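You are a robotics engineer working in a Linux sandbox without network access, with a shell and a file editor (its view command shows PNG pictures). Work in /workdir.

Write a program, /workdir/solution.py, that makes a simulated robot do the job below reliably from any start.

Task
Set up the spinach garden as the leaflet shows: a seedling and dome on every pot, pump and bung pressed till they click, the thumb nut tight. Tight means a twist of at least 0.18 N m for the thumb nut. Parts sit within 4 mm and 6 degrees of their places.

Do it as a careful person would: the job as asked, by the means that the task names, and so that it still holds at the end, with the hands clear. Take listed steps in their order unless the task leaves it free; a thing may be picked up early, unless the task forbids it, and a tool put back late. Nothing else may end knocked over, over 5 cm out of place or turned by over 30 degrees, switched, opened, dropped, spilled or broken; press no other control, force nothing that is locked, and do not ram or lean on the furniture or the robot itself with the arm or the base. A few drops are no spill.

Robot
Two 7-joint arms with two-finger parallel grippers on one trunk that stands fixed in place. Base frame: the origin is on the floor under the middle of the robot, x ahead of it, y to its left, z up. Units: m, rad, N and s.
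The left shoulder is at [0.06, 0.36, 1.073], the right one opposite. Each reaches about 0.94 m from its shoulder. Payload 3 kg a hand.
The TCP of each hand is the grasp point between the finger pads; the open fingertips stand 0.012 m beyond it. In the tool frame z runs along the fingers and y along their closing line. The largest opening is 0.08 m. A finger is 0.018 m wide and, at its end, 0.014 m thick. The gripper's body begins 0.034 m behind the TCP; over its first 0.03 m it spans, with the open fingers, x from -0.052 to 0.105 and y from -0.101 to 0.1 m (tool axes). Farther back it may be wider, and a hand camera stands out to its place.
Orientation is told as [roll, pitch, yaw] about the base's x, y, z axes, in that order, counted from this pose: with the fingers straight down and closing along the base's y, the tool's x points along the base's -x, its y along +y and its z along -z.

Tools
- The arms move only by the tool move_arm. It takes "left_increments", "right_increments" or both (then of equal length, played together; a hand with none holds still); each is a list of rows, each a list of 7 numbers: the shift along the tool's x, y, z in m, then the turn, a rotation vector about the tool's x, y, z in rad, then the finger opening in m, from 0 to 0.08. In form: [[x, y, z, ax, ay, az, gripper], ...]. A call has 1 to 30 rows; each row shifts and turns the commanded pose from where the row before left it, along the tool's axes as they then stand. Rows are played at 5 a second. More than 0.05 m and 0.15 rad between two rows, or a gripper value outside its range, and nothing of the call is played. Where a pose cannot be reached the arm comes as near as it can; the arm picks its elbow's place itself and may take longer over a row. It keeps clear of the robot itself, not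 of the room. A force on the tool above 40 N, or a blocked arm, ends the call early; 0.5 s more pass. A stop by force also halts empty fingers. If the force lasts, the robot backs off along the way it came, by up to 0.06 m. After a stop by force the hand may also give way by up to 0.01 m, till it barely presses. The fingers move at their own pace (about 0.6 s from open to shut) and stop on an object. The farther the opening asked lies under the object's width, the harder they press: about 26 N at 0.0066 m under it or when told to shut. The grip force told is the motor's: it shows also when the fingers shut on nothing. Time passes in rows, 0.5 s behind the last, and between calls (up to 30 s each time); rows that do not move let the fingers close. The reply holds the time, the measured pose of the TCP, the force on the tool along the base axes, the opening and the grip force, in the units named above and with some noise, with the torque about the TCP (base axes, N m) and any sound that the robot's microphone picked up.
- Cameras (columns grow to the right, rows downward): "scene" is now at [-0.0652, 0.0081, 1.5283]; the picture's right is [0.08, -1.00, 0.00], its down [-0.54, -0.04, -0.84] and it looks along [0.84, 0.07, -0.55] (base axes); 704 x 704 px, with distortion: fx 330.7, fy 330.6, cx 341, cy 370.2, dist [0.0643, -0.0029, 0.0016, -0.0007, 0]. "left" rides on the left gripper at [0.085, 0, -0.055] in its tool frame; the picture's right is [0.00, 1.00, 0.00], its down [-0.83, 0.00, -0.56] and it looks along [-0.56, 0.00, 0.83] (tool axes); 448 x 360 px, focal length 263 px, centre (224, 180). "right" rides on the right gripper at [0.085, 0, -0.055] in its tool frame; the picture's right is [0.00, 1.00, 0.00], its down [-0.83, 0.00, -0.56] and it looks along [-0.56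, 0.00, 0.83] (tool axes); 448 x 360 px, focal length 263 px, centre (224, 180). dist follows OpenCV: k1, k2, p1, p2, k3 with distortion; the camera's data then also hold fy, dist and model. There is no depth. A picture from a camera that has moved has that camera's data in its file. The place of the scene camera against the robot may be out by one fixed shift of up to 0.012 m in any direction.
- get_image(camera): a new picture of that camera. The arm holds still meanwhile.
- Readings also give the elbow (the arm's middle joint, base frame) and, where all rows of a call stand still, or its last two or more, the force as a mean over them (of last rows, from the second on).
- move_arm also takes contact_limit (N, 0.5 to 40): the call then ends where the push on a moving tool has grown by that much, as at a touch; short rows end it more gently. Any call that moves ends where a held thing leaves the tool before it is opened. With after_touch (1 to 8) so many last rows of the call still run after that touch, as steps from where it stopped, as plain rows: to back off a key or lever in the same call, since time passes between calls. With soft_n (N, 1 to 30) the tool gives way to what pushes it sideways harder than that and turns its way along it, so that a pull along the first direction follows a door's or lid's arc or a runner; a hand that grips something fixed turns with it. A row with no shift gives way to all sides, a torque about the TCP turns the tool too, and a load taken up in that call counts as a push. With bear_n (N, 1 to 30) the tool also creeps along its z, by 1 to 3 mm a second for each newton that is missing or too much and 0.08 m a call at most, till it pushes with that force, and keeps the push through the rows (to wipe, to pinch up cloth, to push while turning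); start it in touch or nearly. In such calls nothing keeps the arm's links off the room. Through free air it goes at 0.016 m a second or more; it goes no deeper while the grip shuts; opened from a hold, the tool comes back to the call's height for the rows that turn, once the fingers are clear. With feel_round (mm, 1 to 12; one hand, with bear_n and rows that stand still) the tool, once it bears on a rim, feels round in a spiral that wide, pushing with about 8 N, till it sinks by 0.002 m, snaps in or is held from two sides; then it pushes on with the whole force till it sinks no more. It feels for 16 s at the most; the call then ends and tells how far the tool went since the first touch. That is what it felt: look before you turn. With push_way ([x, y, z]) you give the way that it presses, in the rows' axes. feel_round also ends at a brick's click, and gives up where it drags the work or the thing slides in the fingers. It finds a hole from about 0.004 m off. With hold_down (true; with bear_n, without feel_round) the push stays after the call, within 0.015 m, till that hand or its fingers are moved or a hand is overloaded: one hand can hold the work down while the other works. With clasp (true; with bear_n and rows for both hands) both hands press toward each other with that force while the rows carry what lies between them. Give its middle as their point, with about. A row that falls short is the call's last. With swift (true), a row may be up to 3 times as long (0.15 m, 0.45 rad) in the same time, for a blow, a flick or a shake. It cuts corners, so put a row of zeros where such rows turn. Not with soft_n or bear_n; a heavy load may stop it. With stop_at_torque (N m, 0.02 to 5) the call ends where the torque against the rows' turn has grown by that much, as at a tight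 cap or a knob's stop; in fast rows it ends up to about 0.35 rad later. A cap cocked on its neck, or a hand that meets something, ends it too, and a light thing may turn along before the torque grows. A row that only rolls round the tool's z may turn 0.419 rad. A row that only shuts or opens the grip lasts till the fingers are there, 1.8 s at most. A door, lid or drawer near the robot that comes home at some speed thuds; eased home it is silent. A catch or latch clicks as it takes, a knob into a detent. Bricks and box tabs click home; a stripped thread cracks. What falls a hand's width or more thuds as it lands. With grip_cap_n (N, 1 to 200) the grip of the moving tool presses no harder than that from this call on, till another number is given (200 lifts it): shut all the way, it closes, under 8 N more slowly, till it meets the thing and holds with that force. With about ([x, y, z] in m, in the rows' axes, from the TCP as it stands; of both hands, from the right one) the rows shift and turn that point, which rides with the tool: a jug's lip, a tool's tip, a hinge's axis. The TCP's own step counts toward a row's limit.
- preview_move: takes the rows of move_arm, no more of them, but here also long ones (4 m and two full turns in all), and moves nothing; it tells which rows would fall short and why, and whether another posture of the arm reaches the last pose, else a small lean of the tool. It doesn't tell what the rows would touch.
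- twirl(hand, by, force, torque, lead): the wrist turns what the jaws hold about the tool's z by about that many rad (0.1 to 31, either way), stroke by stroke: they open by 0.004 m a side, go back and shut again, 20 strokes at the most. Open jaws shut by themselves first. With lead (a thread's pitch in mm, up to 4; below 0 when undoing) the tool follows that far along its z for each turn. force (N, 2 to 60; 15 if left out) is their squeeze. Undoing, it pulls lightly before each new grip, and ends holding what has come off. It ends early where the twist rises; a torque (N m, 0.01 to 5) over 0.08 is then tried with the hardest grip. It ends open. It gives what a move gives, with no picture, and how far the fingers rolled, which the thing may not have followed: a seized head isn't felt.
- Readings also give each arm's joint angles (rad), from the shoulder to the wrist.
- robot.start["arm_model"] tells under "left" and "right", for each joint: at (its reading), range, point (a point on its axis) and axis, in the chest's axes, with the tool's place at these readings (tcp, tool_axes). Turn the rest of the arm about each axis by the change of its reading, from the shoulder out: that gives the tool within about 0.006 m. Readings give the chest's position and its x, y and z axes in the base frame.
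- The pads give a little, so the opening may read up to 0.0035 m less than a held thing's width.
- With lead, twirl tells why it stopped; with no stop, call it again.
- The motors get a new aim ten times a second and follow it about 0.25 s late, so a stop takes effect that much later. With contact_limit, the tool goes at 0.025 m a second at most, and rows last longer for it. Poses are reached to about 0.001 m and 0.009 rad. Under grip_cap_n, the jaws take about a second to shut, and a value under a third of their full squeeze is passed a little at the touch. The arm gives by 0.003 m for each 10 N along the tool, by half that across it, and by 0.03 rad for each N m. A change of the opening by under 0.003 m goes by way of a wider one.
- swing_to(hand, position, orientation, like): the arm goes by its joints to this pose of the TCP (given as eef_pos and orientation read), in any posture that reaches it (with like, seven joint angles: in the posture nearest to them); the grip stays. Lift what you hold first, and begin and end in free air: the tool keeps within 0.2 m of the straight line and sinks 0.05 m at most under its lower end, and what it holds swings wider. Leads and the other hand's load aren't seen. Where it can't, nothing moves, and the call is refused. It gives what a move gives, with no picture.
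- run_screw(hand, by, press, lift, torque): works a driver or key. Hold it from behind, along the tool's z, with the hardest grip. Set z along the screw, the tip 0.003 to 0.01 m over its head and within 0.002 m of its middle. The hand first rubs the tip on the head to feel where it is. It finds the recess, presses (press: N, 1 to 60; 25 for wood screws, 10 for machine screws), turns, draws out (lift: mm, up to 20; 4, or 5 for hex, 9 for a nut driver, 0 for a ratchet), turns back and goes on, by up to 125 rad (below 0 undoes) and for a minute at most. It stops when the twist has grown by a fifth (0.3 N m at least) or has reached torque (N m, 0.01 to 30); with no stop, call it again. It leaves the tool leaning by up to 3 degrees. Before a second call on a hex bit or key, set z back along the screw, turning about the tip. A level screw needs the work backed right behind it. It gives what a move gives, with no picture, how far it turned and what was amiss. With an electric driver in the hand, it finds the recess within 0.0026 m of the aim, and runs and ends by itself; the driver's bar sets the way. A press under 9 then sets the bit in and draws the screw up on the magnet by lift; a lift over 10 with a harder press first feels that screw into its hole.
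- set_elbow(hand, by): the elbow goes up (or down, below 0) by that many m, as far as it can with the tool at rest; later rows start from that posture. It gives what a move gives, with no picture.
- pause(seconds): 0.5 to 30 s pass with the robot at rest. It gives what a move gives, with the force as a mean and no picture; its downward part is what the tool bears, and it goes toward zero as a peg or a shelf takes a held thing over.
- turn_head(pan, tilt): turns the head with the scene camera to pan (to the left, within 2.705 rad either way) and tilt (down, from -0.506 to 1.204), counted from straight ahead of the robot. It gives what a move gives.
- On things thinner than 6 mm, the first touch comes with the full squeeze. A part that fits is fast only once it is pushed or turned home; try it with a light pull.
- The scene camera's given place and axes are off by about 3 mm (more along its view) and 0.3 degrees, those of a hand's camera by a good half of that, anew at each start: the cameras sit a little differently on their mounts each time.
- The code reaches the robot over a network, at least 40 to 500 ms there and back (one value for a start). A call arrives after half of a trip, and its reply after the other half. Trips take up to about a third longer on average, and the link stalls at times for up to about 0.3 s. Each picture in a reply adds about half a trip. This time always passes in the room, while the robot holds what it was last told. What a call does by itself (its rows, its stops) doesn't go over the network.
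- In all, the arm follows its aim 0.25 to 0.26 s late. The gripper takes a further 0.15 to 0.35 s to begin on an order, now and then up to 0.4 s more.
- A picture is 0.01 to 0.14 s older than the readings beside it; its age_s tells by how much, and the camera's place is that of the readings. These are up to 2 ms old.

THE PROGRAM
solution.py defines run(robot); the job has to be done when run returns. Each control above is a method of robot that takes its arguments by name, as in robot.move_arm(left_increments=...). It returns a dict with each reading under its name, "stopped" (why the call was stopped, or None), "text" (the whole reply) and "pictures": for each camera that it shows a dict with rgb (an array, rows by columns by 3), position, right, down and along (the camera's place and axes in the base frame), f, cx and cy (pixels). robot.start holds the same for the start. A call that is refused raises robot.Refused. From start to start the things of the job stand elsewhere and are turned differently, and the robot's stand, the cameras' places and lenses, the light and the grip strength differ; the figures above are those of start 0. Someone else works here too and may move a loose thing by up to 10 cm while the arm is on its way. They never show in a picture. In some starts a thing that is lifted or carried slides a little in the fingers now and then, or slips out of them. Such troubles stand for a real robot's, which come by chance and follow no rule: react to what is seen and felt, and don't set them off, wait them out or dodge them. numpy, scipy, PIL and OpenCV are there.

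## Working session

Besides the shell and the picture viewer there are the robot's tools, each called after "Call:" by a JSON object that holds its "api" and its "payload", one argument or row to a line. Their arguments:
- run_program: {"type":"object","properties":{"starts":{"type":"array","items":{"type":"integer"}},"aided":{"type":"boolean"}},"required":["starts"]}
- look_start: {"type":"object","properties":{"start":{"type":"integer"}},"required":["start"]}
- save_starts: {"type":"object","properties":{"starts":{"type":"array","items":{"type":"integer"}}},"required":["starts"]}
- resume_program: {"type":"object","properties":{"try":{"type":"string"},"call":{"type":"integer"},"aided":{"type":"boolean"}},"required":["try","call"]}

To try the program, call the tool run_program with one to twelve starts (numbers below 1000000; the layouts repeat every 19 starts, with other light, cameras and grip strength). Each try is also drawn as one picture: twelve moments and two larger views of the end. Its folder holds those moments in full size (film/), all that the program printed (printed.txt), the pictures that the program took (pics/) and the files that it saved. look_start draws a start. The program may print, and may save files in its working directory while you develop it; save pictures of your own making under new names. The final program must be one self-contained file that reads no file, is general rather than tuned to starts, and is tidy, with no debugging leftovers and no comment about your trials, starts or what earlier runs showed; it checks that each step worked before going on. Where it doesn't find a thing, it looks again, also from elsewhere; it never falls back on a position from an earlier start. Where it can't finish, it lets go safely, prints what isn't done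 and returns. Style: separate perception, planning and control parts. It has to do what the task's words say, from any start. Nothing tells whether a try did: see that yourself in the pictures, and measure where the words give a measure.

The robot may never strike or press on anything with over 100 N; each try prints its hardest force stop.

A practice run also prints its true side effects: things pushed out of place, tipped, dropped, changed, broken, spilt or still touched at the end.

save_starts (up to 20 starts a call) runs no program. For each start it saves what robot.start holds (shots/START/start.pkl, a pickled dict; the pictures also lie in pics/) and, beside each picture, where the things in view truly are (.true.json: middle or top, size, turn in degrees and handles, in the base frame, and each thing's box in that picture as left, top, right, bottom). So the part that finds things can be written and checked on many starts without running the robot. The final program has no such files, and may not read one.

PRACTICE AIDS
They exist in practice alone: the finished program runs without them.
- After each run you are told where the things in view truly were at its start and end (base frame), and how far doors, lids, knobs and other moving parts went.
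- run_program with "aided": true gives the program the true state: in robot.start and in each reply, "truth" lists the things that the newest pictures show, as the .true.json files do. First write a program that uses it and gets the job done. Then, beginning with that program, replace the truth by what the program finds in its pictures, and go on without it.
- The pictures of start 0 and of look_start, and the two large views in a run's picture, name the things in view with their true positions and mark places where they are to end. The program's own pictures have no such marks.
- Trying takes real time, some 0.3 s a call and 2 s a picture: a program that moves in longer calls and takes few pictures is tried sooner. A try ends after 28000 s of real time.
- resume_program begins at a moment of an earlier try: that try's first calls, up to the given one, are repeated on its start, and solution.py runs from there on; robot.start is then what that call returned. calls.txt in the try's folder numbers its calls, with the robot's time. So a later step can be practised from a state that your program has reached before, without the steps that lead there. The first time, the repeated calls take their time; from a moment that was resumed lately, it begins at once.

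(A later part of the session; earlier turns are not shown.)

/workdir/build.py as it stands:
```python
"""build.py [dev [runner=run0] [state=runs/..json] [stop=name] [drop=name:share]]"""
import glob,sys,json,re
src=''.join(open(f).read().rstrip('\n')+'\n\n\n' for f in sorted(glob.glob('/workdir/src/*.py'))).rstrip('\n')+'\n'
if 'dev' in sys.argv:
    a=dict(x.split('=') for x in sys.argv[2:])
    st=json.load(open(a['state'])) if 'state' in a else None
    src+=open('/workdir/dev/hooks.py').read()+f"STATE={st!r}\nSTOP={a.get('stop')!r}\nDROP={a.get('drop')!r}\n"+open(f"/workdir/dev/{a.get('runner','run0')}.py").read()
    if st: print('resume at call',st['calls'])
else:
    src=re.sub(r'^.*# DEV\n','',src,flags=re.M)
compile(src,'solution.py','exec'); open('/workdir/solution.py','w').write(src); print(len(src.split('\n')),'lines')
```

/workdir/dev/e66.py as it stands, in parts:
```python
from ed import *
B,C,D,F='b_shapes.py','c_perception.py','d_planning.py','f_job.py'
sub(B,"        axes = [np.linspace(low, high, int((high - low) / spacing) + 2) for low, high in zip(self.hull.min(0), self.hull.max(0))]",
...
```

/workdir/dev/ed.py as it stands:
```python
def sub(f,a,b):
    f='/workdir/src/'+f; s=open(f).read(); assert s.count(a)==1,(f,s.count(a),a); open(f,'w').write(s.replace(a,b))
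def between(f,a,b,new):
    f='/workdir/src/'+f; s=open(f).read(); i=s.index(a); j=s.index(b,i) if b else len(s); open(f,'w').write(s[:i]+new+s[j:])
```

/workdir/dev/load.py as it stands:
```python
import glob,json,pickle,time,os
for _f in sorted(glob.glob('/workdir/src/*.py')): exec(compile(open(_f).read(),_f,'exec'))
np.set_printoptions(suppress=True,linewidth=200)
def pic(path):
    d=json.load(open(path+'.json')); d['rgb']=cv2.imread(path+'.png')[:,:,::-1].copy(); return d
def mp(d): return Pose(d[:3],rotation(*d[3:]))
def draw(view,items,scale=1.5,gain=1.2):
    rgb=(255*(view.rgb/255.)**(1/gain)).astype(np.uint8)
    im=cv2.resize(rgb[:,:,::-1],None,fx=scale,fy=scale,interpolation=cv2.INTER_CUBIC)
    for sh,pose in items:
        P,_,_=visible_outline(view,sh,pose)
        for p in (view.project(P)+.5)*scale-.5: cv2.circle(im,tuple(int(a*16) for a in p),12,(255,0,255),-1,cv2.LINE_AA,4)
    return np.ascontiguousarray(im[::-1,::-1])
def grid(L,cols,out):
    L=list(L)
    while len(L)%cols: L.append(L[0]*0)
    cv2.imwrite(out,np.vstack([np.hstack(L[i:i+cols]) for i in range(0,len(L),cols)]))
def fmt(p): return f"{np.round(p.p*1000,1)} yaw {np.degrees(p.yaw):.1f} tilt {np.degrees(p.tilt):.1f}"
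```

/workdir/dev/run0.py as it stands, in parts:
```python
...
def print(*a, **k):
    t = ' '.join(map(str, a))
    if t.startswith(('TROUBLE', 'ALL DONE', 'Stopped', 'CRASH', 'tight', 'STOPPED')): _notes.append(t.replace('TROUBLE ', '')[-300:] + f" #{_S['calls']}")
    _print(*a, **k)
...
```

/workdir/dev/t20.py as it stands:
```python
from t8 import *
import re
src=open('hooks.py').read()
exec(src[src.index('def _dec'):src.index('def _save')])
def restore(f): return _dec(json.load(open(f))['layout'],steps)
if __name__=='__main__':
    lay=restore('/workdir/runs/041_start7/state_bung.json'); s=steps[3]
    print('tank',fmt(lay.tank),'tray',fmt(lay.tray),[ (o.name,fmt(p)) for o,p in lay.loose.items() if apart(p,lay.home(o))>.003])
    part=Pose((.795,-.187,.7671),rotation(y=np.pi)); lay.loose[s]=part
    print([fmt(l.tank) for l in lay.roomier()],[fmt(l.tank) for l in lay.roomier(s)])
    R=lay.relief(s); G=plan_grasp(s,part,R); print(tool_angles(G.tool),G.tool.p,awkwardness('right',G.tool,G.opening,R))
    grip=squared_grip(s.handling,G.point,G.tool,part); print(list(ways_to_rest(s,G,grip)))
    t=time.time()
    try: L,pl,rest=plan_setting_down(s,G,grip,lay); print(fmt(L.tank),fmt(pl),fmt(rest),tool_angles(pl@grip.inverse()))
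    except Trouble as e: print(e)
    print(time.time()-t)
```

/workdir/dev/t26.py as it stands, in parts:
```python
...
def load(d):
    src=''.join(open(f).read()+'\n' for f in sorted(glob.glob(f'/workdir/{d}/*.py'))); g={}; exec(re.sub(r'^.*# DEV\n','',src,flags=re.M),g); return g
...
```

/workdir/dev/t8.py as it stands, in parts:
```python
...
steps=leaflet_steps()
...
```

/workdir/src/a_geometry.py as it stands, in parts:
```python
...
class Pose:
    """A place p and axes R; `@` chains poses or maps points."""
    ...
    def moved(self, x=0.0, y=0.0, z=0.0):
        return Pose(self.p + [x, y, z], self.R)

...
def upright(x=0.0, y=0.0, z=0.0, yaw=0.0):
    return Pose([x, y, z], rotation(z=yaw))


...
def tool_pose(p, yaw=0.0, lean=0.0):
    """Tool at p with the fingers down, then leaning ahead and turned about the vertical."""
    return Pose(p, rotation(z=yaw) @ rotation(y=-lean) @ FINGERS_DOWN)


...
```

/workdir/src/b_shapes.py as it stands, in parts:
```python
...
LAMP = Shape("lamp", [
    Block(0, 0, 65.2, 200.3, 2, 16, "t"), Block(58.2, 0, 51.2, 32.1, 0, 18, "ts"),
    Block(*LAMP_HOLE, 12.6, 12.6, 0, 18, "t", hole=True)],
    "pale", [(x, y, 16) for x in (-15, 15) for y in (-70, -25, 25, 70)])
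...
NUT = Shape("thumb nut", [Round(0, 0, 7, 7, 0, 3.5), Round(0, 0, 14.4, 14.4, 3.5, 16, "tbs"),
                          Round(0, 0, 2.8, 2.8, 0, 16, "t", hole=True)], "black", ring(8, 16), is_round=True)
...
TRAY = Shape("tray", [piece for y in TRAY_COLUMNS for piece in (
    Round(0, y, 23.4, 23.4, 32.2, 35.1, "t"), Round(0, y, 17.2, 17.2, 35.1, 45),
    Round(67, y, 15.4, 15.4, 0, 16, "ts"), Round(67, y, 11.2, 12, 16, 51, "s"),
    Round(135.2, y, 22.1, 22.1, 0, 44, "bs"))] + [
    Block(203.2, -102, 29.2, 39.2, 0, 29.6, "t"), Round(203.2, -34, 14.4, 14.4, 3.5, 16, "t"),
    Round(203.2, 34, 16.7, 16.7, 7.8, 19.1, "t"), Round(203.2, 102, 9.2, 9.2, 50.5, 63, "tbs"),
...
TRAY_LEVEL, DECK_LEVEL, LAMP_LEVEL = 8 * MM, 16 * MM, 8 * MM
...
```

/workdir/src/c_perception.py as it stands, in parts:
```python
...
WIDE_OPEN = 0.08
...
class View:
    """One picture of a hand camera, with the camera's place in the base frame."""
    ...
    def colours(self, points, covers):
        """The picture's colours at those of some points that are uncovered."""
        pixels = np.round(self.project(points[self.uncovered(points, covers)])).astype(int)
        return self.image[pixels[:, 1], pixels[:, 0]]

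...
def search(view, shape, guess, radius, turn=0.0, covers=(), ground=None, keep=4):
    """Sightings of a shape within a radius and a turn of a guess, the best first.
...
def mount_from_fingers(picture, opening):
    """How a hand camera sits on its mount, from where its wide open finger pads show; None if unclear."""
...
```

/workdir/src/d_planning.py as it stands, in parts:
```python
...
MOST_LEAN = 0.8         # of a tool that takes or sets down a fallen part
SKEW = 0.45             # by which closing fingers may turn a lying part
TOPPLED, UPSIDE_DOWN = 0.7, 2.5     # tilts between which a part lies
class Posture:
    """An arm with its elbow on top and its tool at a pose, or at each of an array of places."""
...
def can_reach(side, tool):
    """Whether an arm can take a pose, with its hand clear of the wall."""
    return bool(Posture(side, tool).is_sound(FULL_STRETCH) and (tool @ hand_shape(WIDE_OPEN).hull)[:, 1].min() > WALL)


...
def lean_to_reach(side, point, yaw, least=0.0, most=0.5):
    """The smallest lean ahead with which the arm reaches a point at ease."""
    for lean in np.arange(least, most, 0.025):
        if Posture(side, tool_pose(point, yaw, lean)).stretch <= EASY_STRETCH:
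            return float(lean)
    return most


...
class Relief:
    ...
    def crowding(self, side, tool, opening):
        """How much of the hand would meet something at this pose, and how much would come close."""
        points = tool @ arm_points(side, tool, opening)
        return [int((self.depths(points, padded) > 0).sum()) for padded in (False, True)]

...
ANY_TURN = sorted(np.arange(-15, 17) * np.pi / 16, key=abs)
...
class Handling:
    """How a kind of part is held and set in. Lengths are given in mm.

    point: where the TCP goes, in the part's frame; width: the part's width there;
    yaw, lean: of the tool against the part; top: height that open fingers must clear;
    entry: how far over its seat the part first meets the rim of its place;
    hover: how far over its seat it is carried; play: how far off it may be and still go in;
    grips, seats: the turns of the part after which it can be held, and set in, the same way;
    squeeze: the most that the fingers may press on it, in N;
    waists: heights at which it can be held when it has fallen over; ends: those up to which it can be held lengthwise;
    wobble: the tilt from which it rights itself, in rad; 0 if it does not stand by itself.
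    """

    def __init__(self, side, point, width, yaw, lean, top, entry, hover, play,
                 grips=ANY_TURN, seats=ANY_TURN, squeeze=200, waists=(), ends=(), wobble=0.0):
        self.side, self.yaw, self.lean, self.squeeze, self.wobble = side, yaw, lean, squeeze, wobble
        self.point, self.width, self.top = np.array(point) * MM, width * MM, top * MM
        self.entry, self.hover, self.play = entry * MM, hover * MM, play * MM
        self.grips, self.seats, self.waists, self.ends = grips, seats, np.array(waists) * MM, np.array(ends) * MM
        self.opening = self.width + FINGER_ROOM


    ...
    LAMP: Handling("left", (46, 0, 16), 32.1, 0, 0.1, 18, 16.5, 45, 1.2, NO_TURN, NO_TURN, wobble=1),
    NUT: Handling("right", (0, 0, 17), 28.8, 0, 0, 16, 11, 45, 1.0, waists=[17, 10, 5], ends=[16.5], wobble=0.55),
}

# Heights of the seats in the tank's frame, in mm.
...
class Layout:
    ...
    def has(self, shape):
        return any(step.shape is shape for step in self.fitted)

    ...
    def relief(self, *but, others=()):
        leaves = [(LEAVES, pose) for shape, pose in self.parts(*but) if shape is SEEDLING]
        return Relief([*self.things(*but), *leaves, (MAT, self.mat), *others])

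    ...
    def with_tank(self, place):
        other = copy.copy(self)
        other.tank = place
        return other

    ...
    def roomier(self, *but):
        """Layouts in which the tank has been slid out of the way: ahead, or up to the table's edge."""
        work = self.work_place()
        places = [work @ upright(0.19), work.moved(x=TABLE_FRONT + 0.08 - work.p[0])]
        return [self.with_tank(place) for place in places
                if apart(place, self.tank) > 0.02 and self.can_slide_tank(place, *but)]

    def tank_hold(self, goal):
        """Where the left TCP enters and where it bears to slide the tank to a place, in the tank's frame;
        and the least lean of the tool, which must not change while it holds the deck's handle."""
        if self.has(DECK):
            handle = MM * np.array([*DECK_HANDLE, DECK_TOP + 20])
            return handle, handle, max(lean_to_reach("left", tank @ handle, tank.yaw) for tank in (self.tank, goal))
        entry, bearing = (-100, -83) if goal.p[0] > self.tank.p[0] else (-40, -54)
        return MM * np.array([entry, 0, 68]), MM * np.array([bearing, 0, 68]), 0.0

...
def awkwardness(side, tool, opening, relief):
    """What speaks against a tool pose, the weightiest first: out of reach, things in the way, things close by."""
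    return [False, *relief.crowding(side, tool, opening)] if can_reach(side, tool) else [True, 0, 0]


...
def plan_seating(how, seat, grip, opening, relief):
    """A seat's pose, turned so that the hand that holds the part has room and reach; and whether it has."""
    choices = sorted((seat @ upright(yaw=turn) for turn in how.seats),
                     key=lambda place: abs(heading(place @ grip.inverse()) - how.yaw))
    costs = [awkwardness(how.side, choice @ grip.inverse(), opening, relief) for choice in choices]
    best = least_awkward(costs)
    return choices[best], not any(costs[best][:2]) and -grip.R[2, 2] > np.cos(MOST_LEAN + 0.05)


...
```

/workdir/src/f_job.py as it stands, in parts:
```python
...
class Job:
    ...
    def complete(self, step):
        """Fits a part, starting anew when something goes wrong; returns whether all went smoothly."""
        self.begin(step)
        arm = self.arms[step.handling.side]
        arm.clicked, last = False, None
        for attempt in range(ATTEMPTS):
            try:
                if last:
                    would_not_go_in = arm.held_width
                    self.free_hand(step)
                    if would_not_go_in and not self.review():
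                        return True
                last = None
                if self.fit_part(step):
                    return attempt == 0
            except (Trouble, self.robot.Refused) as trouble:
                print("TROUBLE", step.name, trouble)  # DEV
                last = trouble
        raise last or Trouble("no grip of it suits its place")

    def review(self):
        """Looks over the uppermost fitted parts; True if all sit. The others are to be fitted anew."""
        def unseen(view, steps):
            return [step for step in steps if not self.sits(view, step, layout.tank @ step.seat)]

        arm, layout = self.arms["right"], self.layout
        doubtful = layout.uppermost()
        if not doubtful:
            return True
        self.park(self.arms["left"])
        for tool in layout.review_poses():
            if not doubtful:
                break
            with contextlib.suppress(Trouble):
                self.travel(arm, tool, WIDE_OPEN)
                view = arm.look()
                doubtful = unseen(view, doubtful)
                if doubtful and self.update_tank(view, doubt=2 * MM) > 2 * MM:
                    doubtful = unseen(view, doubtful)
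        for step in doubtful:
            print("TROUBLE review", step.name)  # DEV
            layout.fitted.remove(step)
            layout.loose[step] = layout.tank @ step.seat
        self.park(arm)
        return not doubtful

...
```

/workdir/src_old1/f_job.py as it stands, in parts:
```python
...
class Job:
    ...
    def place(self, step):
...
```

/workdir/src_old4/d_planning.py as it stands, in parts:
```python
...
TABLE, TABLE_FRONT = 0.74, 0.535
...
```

```bash
cd /workdir; grep -n -E "fallen|#46[3-6] " runs/054_start213/printed.txt | cut -c1-200 | head -12; cd dev; cat > t48.py <<'E'
from t20 import *
lay=restore('/workdir/runs/051_start213/state_thumbnut.json'); s=steps[-1]
import re
l=[x for x in open('/workdir/runs/054_start213/printed.txt') if 'fallen' in x and 'nut' in x]
print(fmt(lay.tank))
R=lay.relief(s)
for tank in (lay.tank,*[o.tank for o in lay.roomier(s)]):
  one=lay.with_tank(tank); R=one.relief(s)
  for lean in (0,.5,.6,.7,.8):
    e=one.tank_hold(tank)[0]; t=tool_pose(tank@e,tank.yaw,lean); P=Posture('left',t)
    print(fmt(tank),lean,can_reach('left',t),round(float(P.stretch),3),round(float(P.bend),2),round(float(P.twist),2),R.crowding('left',t,WIDE_OPEN),R.crowding('left',t.moved(z=.057),WIDE_OPEN))
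E
python3 t48.py
```

```text
16:    fallen1 thumb nut: [ 663.8 -230.6  777. ] y16.9 t90.0 d[ 0.2  0.5 -0. ] m0.60 v1.00
17:    fallen1 thumb nut: [ 666.3 -301.5  777. ] y49.0 t90.0 d[ 0.9 -0.4  0. ] m0.59 v1.00
30:    fallen2 thumb nut: [ 685.3 -207.1  782.5] y-145.4 t114.6 d[0.7 0.  0. ] m0.57 v1.00
42:    fallen3 thumb nut: [ 596.  -101.3  843.3] y128.0 t114.6 d[ 0.  0. -0.] m0.52 v1.00
46:  #463 look v463r tool-reading [-0.02 -0.19  0.01] [ 0.1  0.1 -0.1]
49:    fallen4 thumb nut: [548.4 -12.2 760.1] y0.5 t72.3 d[1.7 0.7 7.1] m0.52 v1.00
50:    fallen4 thumb nut: [779.2 -66.1 740. ] y0.2 t0.0 d[-0.2 -0.2 -0. ] m0.73 v1.00
51:    fallen4 thumb nut: [779.1 -66.3 740. ] y0.2 t0.0 d[ 3.1  3.9 -0. ] m0.72 v1.00
52:-- move_tank #463 [615.  -32.8 740. ] y0.4 t0.0
53:  #464 t896.0 r 9  p[667.0, -302.2, 1029.4] o[0.0, 0.0, 1.571] F[0.25, 0.22, -0.69] M[0.01, 0.01, 0.01] w80.1/0.1 ey-0.33 q[0.1, 1.0, -1.5] 
54:  #465 t900.4 l 17  p[602.9, -31.9, 989.7] o[0.003, 0.0, 0.021] F[0.34, -0.3, -0.33] M[0.02, 0.0, -0.03] w79.8/0.0 ey0.24 q[0.0, 1.0, 0.6] 
55:  #466 t904.8 l 20 {'contact_limit': 3.0} p[602.5, -32.8, 908.6] o[0.003, -0.002, 0.021] F[-0.5, 0.2, 0.9] M[-0.02, -0.03, 0.03] w79.8/0.1 ey0.22 q[-0.0, 0.9, 0.6] ["stopped in row 18 (left hand): 
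[641.3 -30.5 740. ] yaw 1.2 tilt 0.0
[641.3 -30.5 740. ] yaw 1.2 tilt 0.0 0 True 0.582 0.74 0.0 [626, 1592] [210, 595]
[641.3 -30.5 740. ] yaw 1.2 tilt 0.0 0.5 True 0.53 0.33 0.83 [7, 34] [7, 26]
[641.3 -30.5 740. ] yaw 1.2 tilt 0.0 0.6 True 0.527 0.35 1.04 [0, 0] [0, 0]
[641.3 -30.5 740. ] yaw 1.2 tilt 0.0 0.7 True 0.527 0.4 1.29 [0, 0] [0, 0]
[641.3 -30.5 740. ] yaw 1.2 tilt 0.0 0.8 False 0.529 0.47 1.53 [0, 0] [0, 0]
[827.5 -31.6 740. ] yaw 0.4 tilt 0.0 0 False 0.741 1.32 0.0 [627, 1465] [210, 551]
[827.5 -31.6 740. ] yaw 0.4 tilt 0.0 0.5 True 0.671 0.51 0.48 [8, 38] [8, 29]
[827.5 -31.6 740. ] yaw 0.4 tilt 0.0 0.6 True 0.663 0.42 0.66 [0, 0] [0, 0]
[827.5 -31.6 740. ] yaw 0.4 tilt 0.0 0.7 True 0.658 0.37 0.83 [0, 0] [0, 0]
[827.5 -31.6 740. ] yaw 0.4 tilt 0.0 0.8 True 0.653 0.36 1.0 [0, 0] [0, 0]
[615.  -32.8 740. ] yaw 0.4 tilt 0.0 0 True 0.562 0.7 0.0 [640, 2053] [210, 782]
[615.  -32.8 740. ] yaw 0.4 tilt 0.0 0.5 False 0.512 0.32 0.86 [9, 36] [9, 27]
[615.  -32.8 740. ] yaw 0.4 tilt 0.0 0.6 True 0.51 0.35 1.09 [0, 0] [0, 0]
[615.  -32.8 740. ] yaw 0.4 tilt 0.0 0.7 True 0.511 0.41 1.34 [0, 0] [0, 0]
[615.  -32.8 740. ] yaw 0.4 tilt 0.0 0.8 False 0.513 0.48 1.57 [0, 0] [0, 0]
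```

```bash
cd /workdir/dev; cat > e69.py <<'E'
from ed import *
sub('d_planning.py','''            return float(lean)
    return most
''','''            return float(lean)
    return max(least, most)
''')
sub('d_planning.py','''            return handle, handle, max(lean_to_reach("left", tank @ handle, tank.yaw) for tank in (self.tank, goal))
''','''            leans = [lean_to_reach("left", tank @ handle, tank.yaw) for tank in (self.tank, goal)]
            return handle, handle, UNDER_LAMP if self.has(LAMP) else max(leans)
''')
sub('d_planning.py','''SKEW = 0.45 ''','''UNDER_LAMP = 0.63       # lean with which the hand gets past the lamp to the deck's handle
SKEW = 0.45 ''')
E
python3 e69.py; cd ..; python3 build.py dev state=runs/051_start213/state_thumbnut.json
```

```text
resume at call 446
2187 lines
```

Call:
{"api": "resume_program", "payload": {
  "try": "051_start213",
  "call": 458,
  "aided": true
}}

```text
start 213: the program ran to its end; ended at 1142 s after 135 calls; force stops 0; side effects: none; picture: runs/055_start213/film.png
truly, at the start (base frame, m): garden tank middle [0.818, 0.033, 0.778], turned -63.0 degrees; planting deck middle [0.705, 0.342, 0.77], turned -89.0 degrees; net pot middle [0.609, -0.219, 0.77], turned -90.0 degrees; spinach seedling middle [0.676, -0.219, 0.781], turned -90.0 degrees; seedling dome middle [0.744, -0.219, 0.773], turned -90.0 degrees; net pot middle [0.609, -0.287, 0.77], turned -90.0 degrees; spinach seedling middle [0.676, -0.287, 0.781], turned -90.0 degrees; seedling dome middle [0.744, -0.287, 0.773], turned -90.0 degrees; net pot middle [0.609, -0.355, 0.77], turned -90.0 degrees; spinach seedling middle [0.676, -0.355, 0.781], turned -90.0 degrees; seedling dome middle [0.744,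 -0.355, 0.773], turned -90.0 degrees; net pot middle [0.609, -0.423, 0.77], turned -90.0 degrees; spinach seedling middle [0.676, -0.423, 0.781], turned -90.0 degrees; seedling dome middle [0.744, -0.423, 0.773], turned -90.0 degrees; level stick middle [0.812, -0.219, 0.781], turned -90.0 degrees; lamp post middle [0.879, -0.321, 0.85], turned -90.0 degrees
truly, at the end (base frame, m): garden tank middle [0.634, -0.031, 0.778], turned -90.0 degrees; planting deck middle [0.618, -0.032, 0.82], turned -90.0 degrees; net pot middle [0.637, 0.053, 0.804], turned -90.0 degrees; spinach seedling middle [0.638, 0.053, 0.819], turned -90.0 degrees; seedling dome middle [0.635, 0.053, 0.842], turned -90.0 degrees; net pot middle [0.637, -0.003, 0.804], turned -90.0 degrees; spinach seedling middle [0.638, -0.003, 0.819], turned -90.0 degrees; seedling dome middle [0.636, -0.003, 0.842], turned -89.0 degrees; net pot middle [0.638, -0.059, 0.804], turned -90.0 degrees; spinach seedling middle [0.638, -0.058, 0.819], turned -90.0 degrees; seedling dome middle [0.637, -0.059, 0.842], turned -89.0 degrees; net pot middle [0.638, -0.115, 0.804], turned -89.0 degrees; spinach seedling middle [0.637, -0.114, 0.819], turned 136.0 degrees; seedling dome middle [0.637, -0.115, 0.842], turned -86.0 degrees; level stick middle [0.58, 0.042, 0.797], turned -89.0 degrees; lamp post middle [0.705, -0.03, 0.868], turned -90.0 degrees
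=================================================================================================================================================================================================================================================================================================================================================================================================================================================================================================================================================================================================================================================================================================================================================================================================================================================================================================================================================================================================================================================================================================================================================================================================================================================================================================================================================================================================================================================================================================================================================================================================================================================================================================================================================================================================================================================================================================================================================================================================
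thumb nut the fingers met something beside it #486; thumb nut the fingers met something beside it #496; thumb nut the fingers met something beside it #501; thumb nut the fingers met something beside it #510; thumb nut the fingers met something beside it #517; thumb nut the fingers met something beside it #525; thumb nut the fingers met something beside it #531; thumb nut the fingers met something beside it #539; thumb nut the fingers met something beside it #545; thumb nut it could not be found for sure #574; Stopped at the thumb nut: it could not be found for sure. #580
```

```bash
cd /workdir; grep -E "^--|TROUBLE|seen|gap|TRUE|tight" runs/055_start213/printed.txt | cut -c1-160
```

```text
-- hover #446 [0. 0. 0.] z 17 w 28.8 part [ 810.8 -353.2  748. ] y0.2 t0.0 [False, 0, 0]
-- hunt #448
-- move_tank #463 [615.  -32.8 740. ] y0.4 t0.0
-- hover #477 [-0.98  0.3   0.  ] z 17 w 28.8 part [779.1 -66.2 740. ] y0.2 t0.0 [False, 61, 126]
TROUBLE thumb nut the fingers met something beside it
-- hover #487 [ 2.16 -0.3   0.  ] z 17 w 28.8 part [780.7 -64.1 740. ] y0.2 t0.0 [False, 56, 88]
TROUBLE thumb nut the fingers met something beside it
-- hover #497 [2.55 0.   0.  ] z 10 w 28.3 part [781.7 -65.  756. ] y0.0 t180.0 [False, 144, 163]
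TROUBLE thumb nut the fingers met something beside it
-- hover #504 [2.95 0.   0.  ] z 10 w 27.9 part [781.9 -65.4 756. ] y0.0 t180.0 [False, 141, 162]
TROUBLE thumb nut the fingers met something beside it
-- hover #511 [ 1.77 -0.45  0.  ] z 5 w 28.4 part [782. -65. 756.] y0.0 t180.0 [False, 157, 209]
TROUBLE thumb nut the fingers met something beside it
-- hover #518 [0.59 0.   0.  ] z 5 w 28.3 part [781.4 -65.2 756. ] y0.0 t180.0 [False, 164, 317]
TROUBLE thumb nut the fingers met something beside it
-- hover #526 [0.2 0.  0. ] z 5 w 27.9 part [781.  -64.5 756. ] y0.0 t180.0 [False, 228, 289]
TROUBLE thumb nut the fingers met something beside it
-- hover #532 [1.96 0.   0.  ] z 5 w 28.7 part [781.1 -64.5 756. ] y0.0 t180.0 [False, 244, 302]
TROUBLE thumb nut the fingers met something beside it
-- hover #541 [ 1.37 -0.25  0.  ] z 5 w 28.4 part [781.5 -65.4 756. ] y0.0 t180.0 [False, 393, 665]
TROUBLE thumb nut the fingers met something beside it
-- hover #546 [2.36 0.3  0.  ] z 5 w 27.7 part [781.5 -65.3 756. ] y0.0 t180.0 [False, 487, 697]
-- hover #550 [ 3.54 -0.   -0.  ] z 17 w 28.8 part [782.  -66.1 740. ] y0.2 t0.0 [False, 141, 162]
-- hover #554 [2.36 0.3  0.  ] z 5 w 27.7 part [782.2 -65.2 756. ] y0.0 t180.0 [False, 466, 670]
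-- hover #558 [ 3.54 -0.   -0.  ] z 17 w 28.8 part [781.7 -65.9 740. ] y0.2 t0.0 [False, 141, 162]
-- hover #562 [2.36 0.3  0.  ] z 5 w 27.7 part [781.8 -65.  756. ] y0.0 t180.0 [False, 478, 684]
-- hover #566 [ 3.54 -0.   -0.  ] z 17 w 28.8 part [781.7 -66.2 740. ] y0.2 t0.0 [False, 141, 163]
-- hover #570 [2.36 0.3  0.  ] z 5 w 27.7 part [782.  -65.2 756. ] y0.0 t180.0 [False, 470, 676]
TROUBLE thumb nut it could not be found for sure
```

```bash
cd /workdir; sed -n 1,133p src/e_arm.py | grep -n "def roll" -A14; cd dev; cat > t49.py <<'E'
from t20 import *
lay=restore('/workdir/runs/051_start213/state_thumbnut.json'); s=steps[-1]
part=upright(.781,-.065,.74); lay.loose[s]=part
for one in (lay,lay.with_tank(upright(.618,-.031,.74))):
  R=one.relief(s); out=[]
  for lean in (0,.3,-.3,.45,.6,-.6,.75,-.75):
    for yaw in ANY_TURN:
        t=tool_pose(part@s.handling.point,yaw,lean); a=awkwardness('right',t,s.handling.opening,R)
        if not a[0]: out.append((a[1],a[2],round(yaw,2),lean))
  print(sorted(out)[:8])
E
python3 t49.py
```

```text
113:    def roll(self, angle, step, lead=0.0, **options):
114-        """Turns clockwise about the fingers' axis, following a thread of this pitch."""
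115-        count = int(np.ceil(abs(angle) / step))
116-        row = [0.0, 0.0, float(lead * angle / count / (2 * np.pi)), 0.0, 0.0, float(angle / count), float(self.opening)]
117-        self.play([row] * count + self.still(2), **options)
118-
119-    def set_fingers(self, opening, squeeze=200):
120-        self.opening, self.held_width = min(opening, WIDE_OPEN), None
121-        self.play(self.still(1), grip_cap_n=squeeze)
122-
123-    def grasp(self, width, squeeze=200):
124-        """Shuts the fingers on a thing of this width; on anything else they open again."""
125-        opening = self.opening
126-        self.set_fingers(0.0, squeeze)
127-        if not -5 * MM < self.width - width < 2.5 * MM:
[(243, 330, np.float64(-2.95), 0), (253, 335, np.float64(2.16), 0.3), (272, 388, np.float64(3.14), 0), (295, 402, np.float64(-1.18), -0.6), (328, 464, np.float64(2.95), 0), (340, 411, np.float64(1.96), 0.6), (346, 441, np.float64(1.96), 0.45), (350, 505, np.float64(2.75), 0)]
[(17, 53, np.float64(-1.18), -0.6), (40, 81, np.float64(1.96), 0.45), (56, 78, np.float64(2.16), 0.3), (56, 81, np.float64(-0.98), -0.3), (65, 106, np.float64(1.96), 0.6), (76, 136, np.float64(-1.18), -0.3), (76, 136, np.float64(1.96), 0.3), (122, 200, np.float64(-1.37), -0.75)]
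```

```bash
cd /workdir; cat runs/0[345]*/printed.txt | grep -E "^-- hover.* z (17|10|5) w 2[6-9]" | sed 's/.*#[0-9]* \[//; s/\] z.*part/ /' | awk '{l=$2; if (l<0) l=-l; print l}' | sort | uniq -c; grep -n "slant" src/f_job.py; for f in runs/0[345]*/printed.txt; do grep -E "^-- hover.* z 17 w 28.8" $f | awk -v f=$f '{gsub(/\[|\]/," "); if ($5>0.02 || $5<-0.02) print f,$0}'; done | cut -c1-170 | head -20
```

```text
     24 -0.
     52 0.
      1 0.25
     12 0.3
      2 0.45
     10 0.8
runs/046_start131/printed.txt -- hover #352   1.29 -0.3   0.    z 17 w 28.8 part   749.1 -182.9  748.   y6.6 t0.0  False, 0, 0 
runs/046_start131/printed.txt -- hover #354  -0.28 -0.3  -0.    z 17 w 28.8 part   749.4 -183.3  748.   y6.6 t0.0  False, 0, 0 
runs/047_start207/printed.txt -- hover #708  -0.08 -0.3   0.    z 17 w 28.8 part   765.9 -196.9  748.   y6.4 t0.0  False, 0, 0 
runs/047_start207/printed.txt -- hover #712  -0.08 -0.3   0.    z 17 w 28.8 part   766.2 -197.   748.   y6.4 t0.0  False, 0, 0 
runs/047_start207/printed.txt -- hover #716  -0.08 -0.3   0.    z 17 w 28.8 part   766.8 -196.9  748.   y6.4 t0.0  False, 0, 0 
runs/047_start207/printed.txt -- hover #722   1.29 -0.3   0.    z 17 w 28.8 part   766.4 -196.9  748.   y6.4 t0.0  False, 0, 0 
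runs/055_start213/printed.txt -- hover #477  -0.98  0.3   0.    z 17 w 28.8 part  779.1 -66.2 740.   y0.2 t0.0  False, 61, 126 
runs/055_start213/printed.txt -- hover #487   2.16 -0.3   0.    z 17 w 28.8 part  780.7 -64.1 740.   y0.2 t0.0  False, 56, 88 
```

```bash
cd /workdir; for r in 046_start131:352 047_start207:708; do awk -v n="#${r#*:} " 'index($0,"-- hover " n){p=1} p' runs/${r%:*}/printed.txt | grep -E "^--|TROUBLE|gap|tight|seen thumb|stop_at_torque|r [3-9] +p" | cut -c1-230 | head -24; echo; done
```

```text
-- hover #352 [ 1.29 -0.3   0.  ] z 17 w 28.8 part [ 749.1 -182.9  748. ] y6.6 t0.0 [False, 0, 0]
-- hover #354 [-0.28 -0.3  -0.  ] z 17 w 28.8 part [ 749.4 -183.3  748. ] y6.6 t0.0 [False, 0, 0]
gap thumb nut 10.0
gap thumb nut 9.8
gap thumb nut 5.1
  #376 t692.1 r 11 {'stop_at_torque': 0.1} p[732.1, 10.4, 980.6] o[0.283, -0.072, -1.307] F[-0.9, -0.64, -0.1] M[-0.07, 0.15, -0.04] w29.2/45.0 ey-0.18 q[0.2, 0.8, 1.7] 
  #379 t698.0 r 5  p[731.8, 9.3, 980.7] o[0.002, -0.004, 2.201] F[0.04, -0.09, 0.31] M[0.01, 0.01, -0.02] w43.6/0.0 ey-0.23 q[-0.1, 1.3, -1.6] 
  #381 t705.3 r 26 {'stop_at_torque': 0.1} p[732.0, 9.4, 981.2] o[0.007, 0.002, -1.3] F[1.25, 1.2, 0.12] M[0.18, -0.28, 0.0] w29.0/45.2 ey-0.19 q[0.3, 1.3, 1.7] 
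  #384 t710.8 r 3  p[732.2, 8.4, 981.5] o[-0.003, 0.0, 2.197] F[0.1, -0.2, 0.06] M[0.02, -0.02, 0.0] w43.0/0.0 ey-0.24 q[-0.2, 1.3, -1.6] 
  #386 t718.5 r 26 {'stop_at_torque': 0.1} p[733.0, 9.3, 980.8] o[0.007, 0.003, -1.3] F[1.3, 1.22, -0.02] M[0.16, -0.3, 0.03] w28.8/45.0 ey-0.20 q[0.3, 1.3, 1.7] 
  #389 t723.8 r 3  p[732.3, 9.6, 982.1] o[-0.001, 0.002, 2.203] F[0.04, 0.07, 0.08] M[-0.01, -0.03, 0.0] w42.5/0.1 ey-0.24 q[-0.2, 1.3, -1.6] 
  #391 t731.7 r 26 {'stop_at_torque': 0.1} p[733.1, 9.0, 981.5] o[0.005, 0.0, -1.302] F[1.45, 0.25, 0.1] M[0.02, -0.31, 0.01] w28.5/45.0 ey-0.19 q[0.3, 1.3, 1.7] 
  #394 t737.2 r 3  p[733.1, 9.1, 982.0] o[0.002, -0.002, 2.196] F[-0.05, 0.11, 0.28] M[-0.01, 0.0, 0.01] w42.4/0.1 ey-0.24 q[-0.2, 1.3, -1.6] 
  #396 t744.8 r 26 {'stop_at_torque': 0.1} p[734.0, 8.7, 981.4] o[0.005, 0.002, -1.309] F[0.74, 0.54, 2.39] M[0.02, -0.22, 0.01] w28.8/45.0 ey-0.20 q[0.3, 1.3, 1.7] 
  #399 t750.1 r 3  p[732.3, 9.1, 981.2] o[-0.002, 0.004, 2.204] F[-0.33, 0.35, 0.51] M[0.0, 0.0, 0.01] w43.0/0.0 ey-0.23 q[-0.1, 1.3, -1.6] 
  #401 t757.9 r 26 {'stop_at_torque': 0.1} p[733.5, 9.2, 980.7] o[0.005, 0.0, -1.305] F[1.57, 1.18, -0.08] M[0.14, -0.3, 0.07] w28.7/44.8 ey-0.19 q[0.3, 1.3, 1.7] 
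  #404 t763.4 r 3  p[732.5, 9.2, 980.4] o[0.002, 0.002, 2.199] F[-0.13, -0.37, 0.01] M[-0.01, 0.03, -0.03] w42.6/0.2 ey-0.24 q[-0.2, 1.3, -1.6] 
  #406 t771.2 r 26 {'stop_at_torque': 0.1} p[733.3, 10.1, 980.4] o[0.005, -0.003, -1.297] F[1.5, 0.14, 0.03] M[-0.01, -0.33, 0.02] w28.5/44.8 ey-0.19 q[0.3, 1.3, 1.7] 
  #409 t776.5 r 3  p[733.5, 9.0, 980.7] o[0.007, 0.002, 2.201] F[-0.18, -0.26, 0.24] M[0.01, -0.01, 0.02] w42.4/0.0 ey-0.24 q[-0.2, 1.3, -1.6] 
  #411 t784.2 r 26 {'stop_at_torque': 0.1} p[733.6, 9.3, 980.2] o[0.007, 0.002, -1.305] F[0.88, 0.7, 0.03] M[0.05, -0.35, 0.01] w28.8/44.9 ey-0.19 q[0.3, 1.3, 1.7] 
  #414 t789.5 r 3  p[732.1, 9.0, 979.8] o[-0.002, 0.002, 2.194] F[-0.15, 0.12, -0.06] M[0.01, -0.02, -0.03] w42.9/0.1 ey-0.24 q[-0.2, 1.3, -1.6] 
  #416 t798.2 r 26 {'stop_at_torque': 0.1} p[733.1, 9.7, 979.7] o[0.007, 0.003, -1.295] F[1.16, 0.15, -0.32] M[0.09, -0.25, 0.01] w28.7/44.8 ey-0.19 q[0.3, 1.3, 1.7] 
  #419 t804.4 r 3  p[732.6, 10.1, 979.9] o[0.0, 0.004, 2.197] F[-0.24, -0.13, -0.09] M[-0.03, 0.01, -0.01] w42.5/0.0 ey-0.24 q[-0.2, 1.3, -1.6] 
  #421 t812.0 r 26 {'stop_at_torque': 0.1} p[733.1, 9.1, 979.2] o[0.009, 0.002, -1.299] F[0.52, 0.58, 0.02] M[0.04, -0.14, 0.0] w28.2/44.9 ey-0.19 q[0.3, 1.3, 1.7] 

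-- hover #708 [-0.08 -0.3   0.  ] z 17 w 28.8 part [ 765.9 -196.9  748. ] y6.4 t0.0 [False, 0, 0]
  #711 t2231.1 r 3  p[767.1, -207.4, 808.3] o[0.007, -0.319, -0.089] F[-0.5, -0.4, 0.3] M[-0.02, 0.0, 0.01] w42.8/0.1 ey-0.25 q[0.2, 0.3, 0.2] ['the right forearm leant on something, up to 47 N', 'hardest press of base, trunk or a
TROUBLE thumb nut the right arm did not get where it was sent (stopped in row 3 (right hand): the arm was blocked (forearm on something outside); the commanded pose is now the measured one)
  #712 t2232.8 r 3  p[766.8, -207.5, 897.9] o[0.005, -0.318, -0.087] F[0.2, -0.1, -0.5] M[-0.01, 0.01, -0.01] w42.8/0.0 ey-0.26 q[0.2, 0.5, 0.2] ['hardest press of base, trunk or arm so far: 47 N', 'stops so far: 1']
-- hover #712 [-0.08 -0.3   0.  ] z 17 w 28.8 part [ 766.2 -197.   748. ] y6.4 t0.0 [False, 0, 0]
  #713 t2235.4 r 6  p[765.5, -197.1, 825.9] o[0.003, -0.302, -0.089] F[-0.02, 0.2, -0.11] M[-0.01, 0.02, 0.03] w42.8/0.0 ey-0.25 q[0.2, 0.4, 0.2] ['hardest press of base, trunk or arm so far: 47 N', 'stops so far: 1']
  #715 t2237.9 r 3  p[770.2, -197.8, 792.5] o[0.003, -0.311, -0.087] F[-0.5, -0.1, -0.2] M[0.01, 0.02, -0.04] w42.8/0.1 ey-0.25 q[0.2, 0.4, 0.2] ['the right forearm leant on something, up to 30 N', 'hardest press of base, trunk or
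TROUBLE thumb nut the right arm did not get where it was sent (out of reach)
  #716 t2239.9 r 3  p[766.2, -196.6, 894.2] o[-0.002, -0.3, -0.082] F[1.2, 0.5, 0.3] M[-0.01, 0.01, 0.02] w42.8/0.0 ey-0.26 q[0.1, 0.5, 0.3] ['the right forearm leant on something, up to 27 N', 'hardest press of base, trunk or arm
-- hover #716 [-0.08 -0.3   0.  ] z 17 w 28.8 part [ 766.8 -196.9  748. ] y6.4 t0.0 [False, 0, 0]
  #717 t2242.4 r 6  p[764.4, -196.7, 817.6] o[-0.004, -0.291, -0.08] F[0.12, 0.28, -0.58] M[0.0, 0.04, 0.02] w42.8/0.0 ey-0.25 q[0.2, 0.4, 0.2] ['hardest press of base, trunk or arm so far: 47 N', 'stops so far: 1']
  #719 t2245.2 r 3  p[767.9, -198.4, 784.7] o[0.002, -0.302, -0.087] F[0.1, -0.8, 0.4] M[-0.01, 0.07, -0.02] w42.8/0.0 ey-0.25 q[0.2, 0.3, 0.2] ['the right forearm leant on something, up to 28 N', 'hardest press of base, trunk or 
TROUBLE thumb nut the fingers met something beside it
  #721 t2249.8 r 3  p[768.6, -209.1, 899.8] o[0.009, -0.318, -0.094] F[0.7, -0.3, -1.8] M[-0.01, -0.02, 0.0] w42.8/0.1 ey-0.26 q[0.1, 0.5, 0.3] ['the right forearm leant on something, up to 7 N', 'hardest press of base, trunk or a
-- hover #722 [ 1.29 -0.3   0.  ] z 17 w 28.8 part [ 766.4 -196.9  748. ] y6.4 t0.0 [False, 0, 0]
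  #725 t2262.7 r 3  p[767.3, -194.9, 785.1] o[-0.003, -0.302, 1.288] F[-0.6, 0.1, 1.0] M[-0.06, -0.01, 0.0] w42.8/0.1 ey-0.31 q[0.4, 0.6, -1.4] ['hardest press of base, trunk or arm so far: 47 N', 'stops so far: 2']
gap thumb nut 8.6
gap thumb nut 10.9
gap thumb nut 10.7
gap thumb nut 10.8
gap thumb nut 10.8
gap thumb nut 10.7
gap thumb nut 10.8
gap thumb nut 10.9
```

```bash
cd /workdir/dev; cat > e70.py <<'E'
from ed import *
sub('d_planning.py','''    wobble: the tilt from which it rights itself, in rad; 0 if it does not stand by itself.
''','''    wobble: the tilt from which it rights itself, in rad; 0 if it does not stand by itself;
    slant: the most that the tool may lean as it sets the part in, in rad.
''')
sub('d_planning.py','''squeeze=200, waists=(), ends=(), wobble=0.0):
        self.side, self.yaw, self.lean, self.squeeze, self.wobble = side, yaw, lean, squeeze, wobble
''','''squeeze=200, waists=(), ends=(), wobble=0.0, slant=MOST_LEAN):
        self.side, self.yaw, self.lean, self.slant = side, yaw, lean, slant
        self.squeeze, self.wobble = squeeze, wobble
''')
sub('d_planning.py','''    NUT: Handling("right", (0, 0, 17), 28.8, 0, 0, 16, 11, 45, 1.0, waists=[17, 10, 5], ends=[16.5], wobble=0.55),
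''','''    NUT: Handling("right", (0, 0, 17), 28.8, 0, 0, 16, 11, 45, 1.0,
                  waists=[17, 10, 5], ends=[16.5], wobble=0.55, slant=0.1),
''')
sub('d_planning.py','''-grip.R[2, 2] > np.cos(MOST_LEAN + 0.05)
''','''-grip.R[2, 2] > np.cos(how.slant + 0.05)
''')
E
python3 e70.py; cat > t50.py <<'E'
from load import *
print([[lean_to_reach('right',np.array([x,y,.765]),0) for x in (.8,.84,.87,.9)] for y in (-.28,-.35,-.4)])
bad=0; n=0; vals=[]
for f in sorted(glob.glob('/workdir/shots/*/start.pkl')):
    st=pickle.load(open(f,'rb')); p=st['pictures']['right']; w=st['right_gripper_width']
    v=View(p,w,mount_from_fingers(p,w) or Pose())
    found=search(v,TRAY,upright(.66,-.3,TABLE+TRAY_LEVEL),.18,.3); n+=1
    r,g,b=np.median(v.colours(found[0].pose@TRAY.spots,()),axis=0) if found else (0,0,0)
    vals.append((round(found[0].merit,2) if found else 0,round(float(g*g/(r+4)/(b+4)),2)))
print(n,min(vals),max(v[1] for v in vals))
E
timeout 280 python3 t50.py
```

```text
[[0.0, 0.025, 0.2, 0.4], [0.0, 0.0, 0.17500000000000002, 0.375], [0.0, 0.025, 0.17500000000000002, 0.375]]
19 (0.8, 0.21) 0.48
```

```bash
cd /workdir; python3 build.py; python3 -c "import runpy;runpy.run_path('solution.py')" && echo ok; awk 'length>120' solution.py | wc -l; grep -n -E "print\(|DEV|open\(|truth" solution.py; python3 -m pyflakes solution.py 2>&1 | head; diff keep/final_049.py solution.py | grep -E "^[<>]" | cut -c1-130; cp solution.py keep/final_056.py
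```

```text
2016 lines
ok
0
1696:        self.imprint = Imprint(arm.look(), step.shape, self.grip, layout.things(step))
1707:            self.grip, self.imprint, arm.held_width = grip, Imprint(view, self.step.shape, grip), arm.width
2012:        print(f"Stopped{' at the ' + job.step.name if job.step else ''}: {trouble}.")
2013:        print("Not done:", ", ".join(step.name for step in job.undone()) or "the last check")
2015:        print("The garden is set up.")
python3.13: No module named pyflakes
< LEAVES = Shape("leaves", [Round(0, 0, 15, 15, 56, 66)])
> LEAVES = Shape("leaves", [Round(0, 0, 15, 15, 56, 66)], "green",
>                [spot for radius in (1, 3, 6, 9, 12) for z in (56, 59, 62, 65) for spot in ring(radius, z, 12)])
<     "black": lambda r, g, b, level: max(r, g, b) < 0.62 * level,
>     "black": lambda r, g, b, level: max(r, g, b) < 0.62 * level and g * g < 1.2 * (r + 4) * (b + 4),
>     def colours(self, points, covers):
>         """The picture's colours at those of some points that are uncovered."""
>         pixels = np.round(self.project(points[self.uncovered(points, covers)])).astype(int)
>         return self.image[pixels[:, 1], pixels[:, 0]]
> 
<         spots = pose @ shape.spots
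<         pixels = np.round(self.project(spots[self.uncovered(spots, covers)])).astype(int)
<         if len(pixels) == 0:
<             return hidden
<         return bool(COLOURS[shape.colour](*np.median(self.image[pixels[:, 1], pixels[:, 0]], axis=0), self.level))
>         colours = self.colours(pose @ shape.spots, covers)
>         return bool(COLOURS[shape.colour](*np.median(colours, axis=0), self.level)) if len(colours) else hidden
<         return [(rotation(y=np.pi), 0)] * (shape in STANDS_ON_ITS_HEAD) + [(rotation(y=tilt), np.pi) for tilt in tilts]
>         slants = [rotation(y=tilt) for tilt in tilts] + [rotation(x=tilt) for tilt in tilts] * (shape is PUMP)
>         return [(rotation(y=np.pi), 0)] * (shape in STANDS_ON_ITS_HEAD) + [(slant, np.pi) for slant in slants]
> def leaf_green(view, pose, covers):
>     """How deep a green shows where a seedling's pose puts its leaves: 1 on leaves, a half if they are out of sight."""
>     red, green, blue = view.colours(pose @ LEAVES.spots, [*covers, (SEEDLING, pose)]).T + 8
>     if len(green) < len(LEAVES.spots) / 4:
>         return 0.5
>     return float(np.percentile(np.log(green ** 3 / (red ** 2 * blue)), 97)) / 1.5
> 
> 
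<     """Sighting from close by of a part that may have fallen; where it is not plain, the overviews help."""
>     """Sighting from close by of a part that may have fallen; where it is not plain, the overviews help.
> 
>     A part that looks much alike from both ends is tried either way round.
>     """
>     def evidence(sighting):
>         return sighting.match + (0.6 * leaf_green(view, sighting.pose, covers) if shape is SEEDLING else 0)
> 
<     if shape in STANDS_ON_ITS_HEAD and np.sin(guess.tilt) < 0.3:
>     slant = np.sin(guess.tilt)
>     if (shape is SEEDLING and slant > 0.6) or (shape in STANDS_ON_ITS_HEAD and slant < 0.3):
<     near = max((locate(view, shape, pose, covers) for pose in guesses), key=lambda sighting: sighting.match)
>     near = max((locate(view, shape, pose, covers) for pose in guesses), key=evidence)
> UNDER_LAMP = 0.63       # lean with which the hand gets past the lamp to the deck's handle
<     return most
>     return max(least, most)
<     wobble: the tilt from which it rights itself, in rad; 0 if it does not stand by itself.
>     wobble: the tilt from which it rights itself, in rad; 0 if it does not stand by itself;
>     slant: the most that the tool may lean as it sets the part in, in rad.
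<                  grips=ANY_TURN, seats=ANY_TURN, squeeze=200, waists=(), ends=(), wobble=0.0):
<         self.side, self.yaw, self.lean, self.squeeze, self.wobble = side, yaw, lean, squeeze, wobble
>                  grips=ANY_TURN, seats=ANY_TURN, squeeze=200, waists=(), ends=(), wobble=0.0, slant=MOST_LEAN):
>         self.side, self.yaw, self.lean, self.slant = side, yaw, lean, slant
>         self.squeeze, self.wobble = squeeze, wobble
<     NUT: Handling("right", (0, 0, 17), 28.8, 0, 0, 16, 11, 45, 1.0, waists=[17, 10, 5], ends=[16.5], wobble=0.55),
>     NUT: Handling("right", (0, 0, 17), 28.8, 0, 0, 16, 11, 45, 1.0,
>                   waists=[17, 10, 5], ends=[16.5], wobble=0.55, slant=0.1),
<             return handle, handle, max(lean_to_reach("left", tank @ handle, tank.yaw) for tank in (self.tank, goal))
>             leans = [lean_to_reach("left", tank @ handle, tank.yaw) for tank in (self.tank, goal)]
>             return handle, handle, UNDER_LAMP if self.has(LAMP) else max(leans)
<     return choices[best], not any(costs[best][:2]) and -grip.R[2, 2] > np.cos(MOST_LEAN + 0.05)
>     return choices[best], not any(costs[best][:2]) and -grip.R[2, 2] > np.cos(how.slant + 0.05)
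<         for offset in (0.0, 0.1, -0.1, None):
<             found = search(view, shape, guess, 0.18, turn)
<             if found and found[0].merit > SURE:
<                 return found[0].pose
>         for offset, wider in ((None, 1), (0.0, 1), (0.1, 1.6), (-0.1, 1.6)):
>             found = search(view, shape, guess, 0.18 * wider, turn * wider)
>             if found and found[0].merit > SURE:
>                 return found[0].pose
<             if self.overviews or self.last_held:
>             if self.overviews or self.last_held or (step.shape is SEEDLING and part.tilt > TOPPLED):
<         del layout.loose[step]
<         layout.fitted.append(step)
>         del layout.loose[step]
>         layout.fitted.append(step)
<             except Trouble as trouble:
>             except (Trouble, self.robot.Refused) as trouble:
<             if doubtful:
>             if not doubtful:
>                 break
>             with contextlib.suppress(Trouble):
```

```bash
cd /workdir/dev; cat > e71.py <<'E'
from ed import *
sub('f_job.py','''                print("TROUBLE", step.name, trouble)  # DEV
''','''                print("TROUBLE", step.name, trouble)  # DEV
                print(f"Mishap with the {step.name}: {trouble}.")
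''')
sub('f_job.py','''            print("TROUBLE review", step.name)  # DEV
''','''            print("TROUBLE review", step.name)  # DEV
            print(f"The {step.name} no longer shows in its place.")
''')
E
python3 e71.py; cd ..; python3 build.py; python3 -c "import runpy;runpy.run_path('solution.py')" && echo ok; cp solution.py keep/final_056.py; grep -n "print(" solution.py | grep -v Imprint
```

```text
2018 lines
ok
1947:                print(f"Mishap with the {step.name}: {trouble}.")
1971:            print(f"The {step.name} no longer shows in its place.")
2014:        print(f"Stopped{' at the ' + job.step.name if job.step else ''}: {trouble}.")
2015:        print("Not done:", ", ".join(step.name for step in job.undone()) or "the last check")
2017:        print("The garden is set up.")
```

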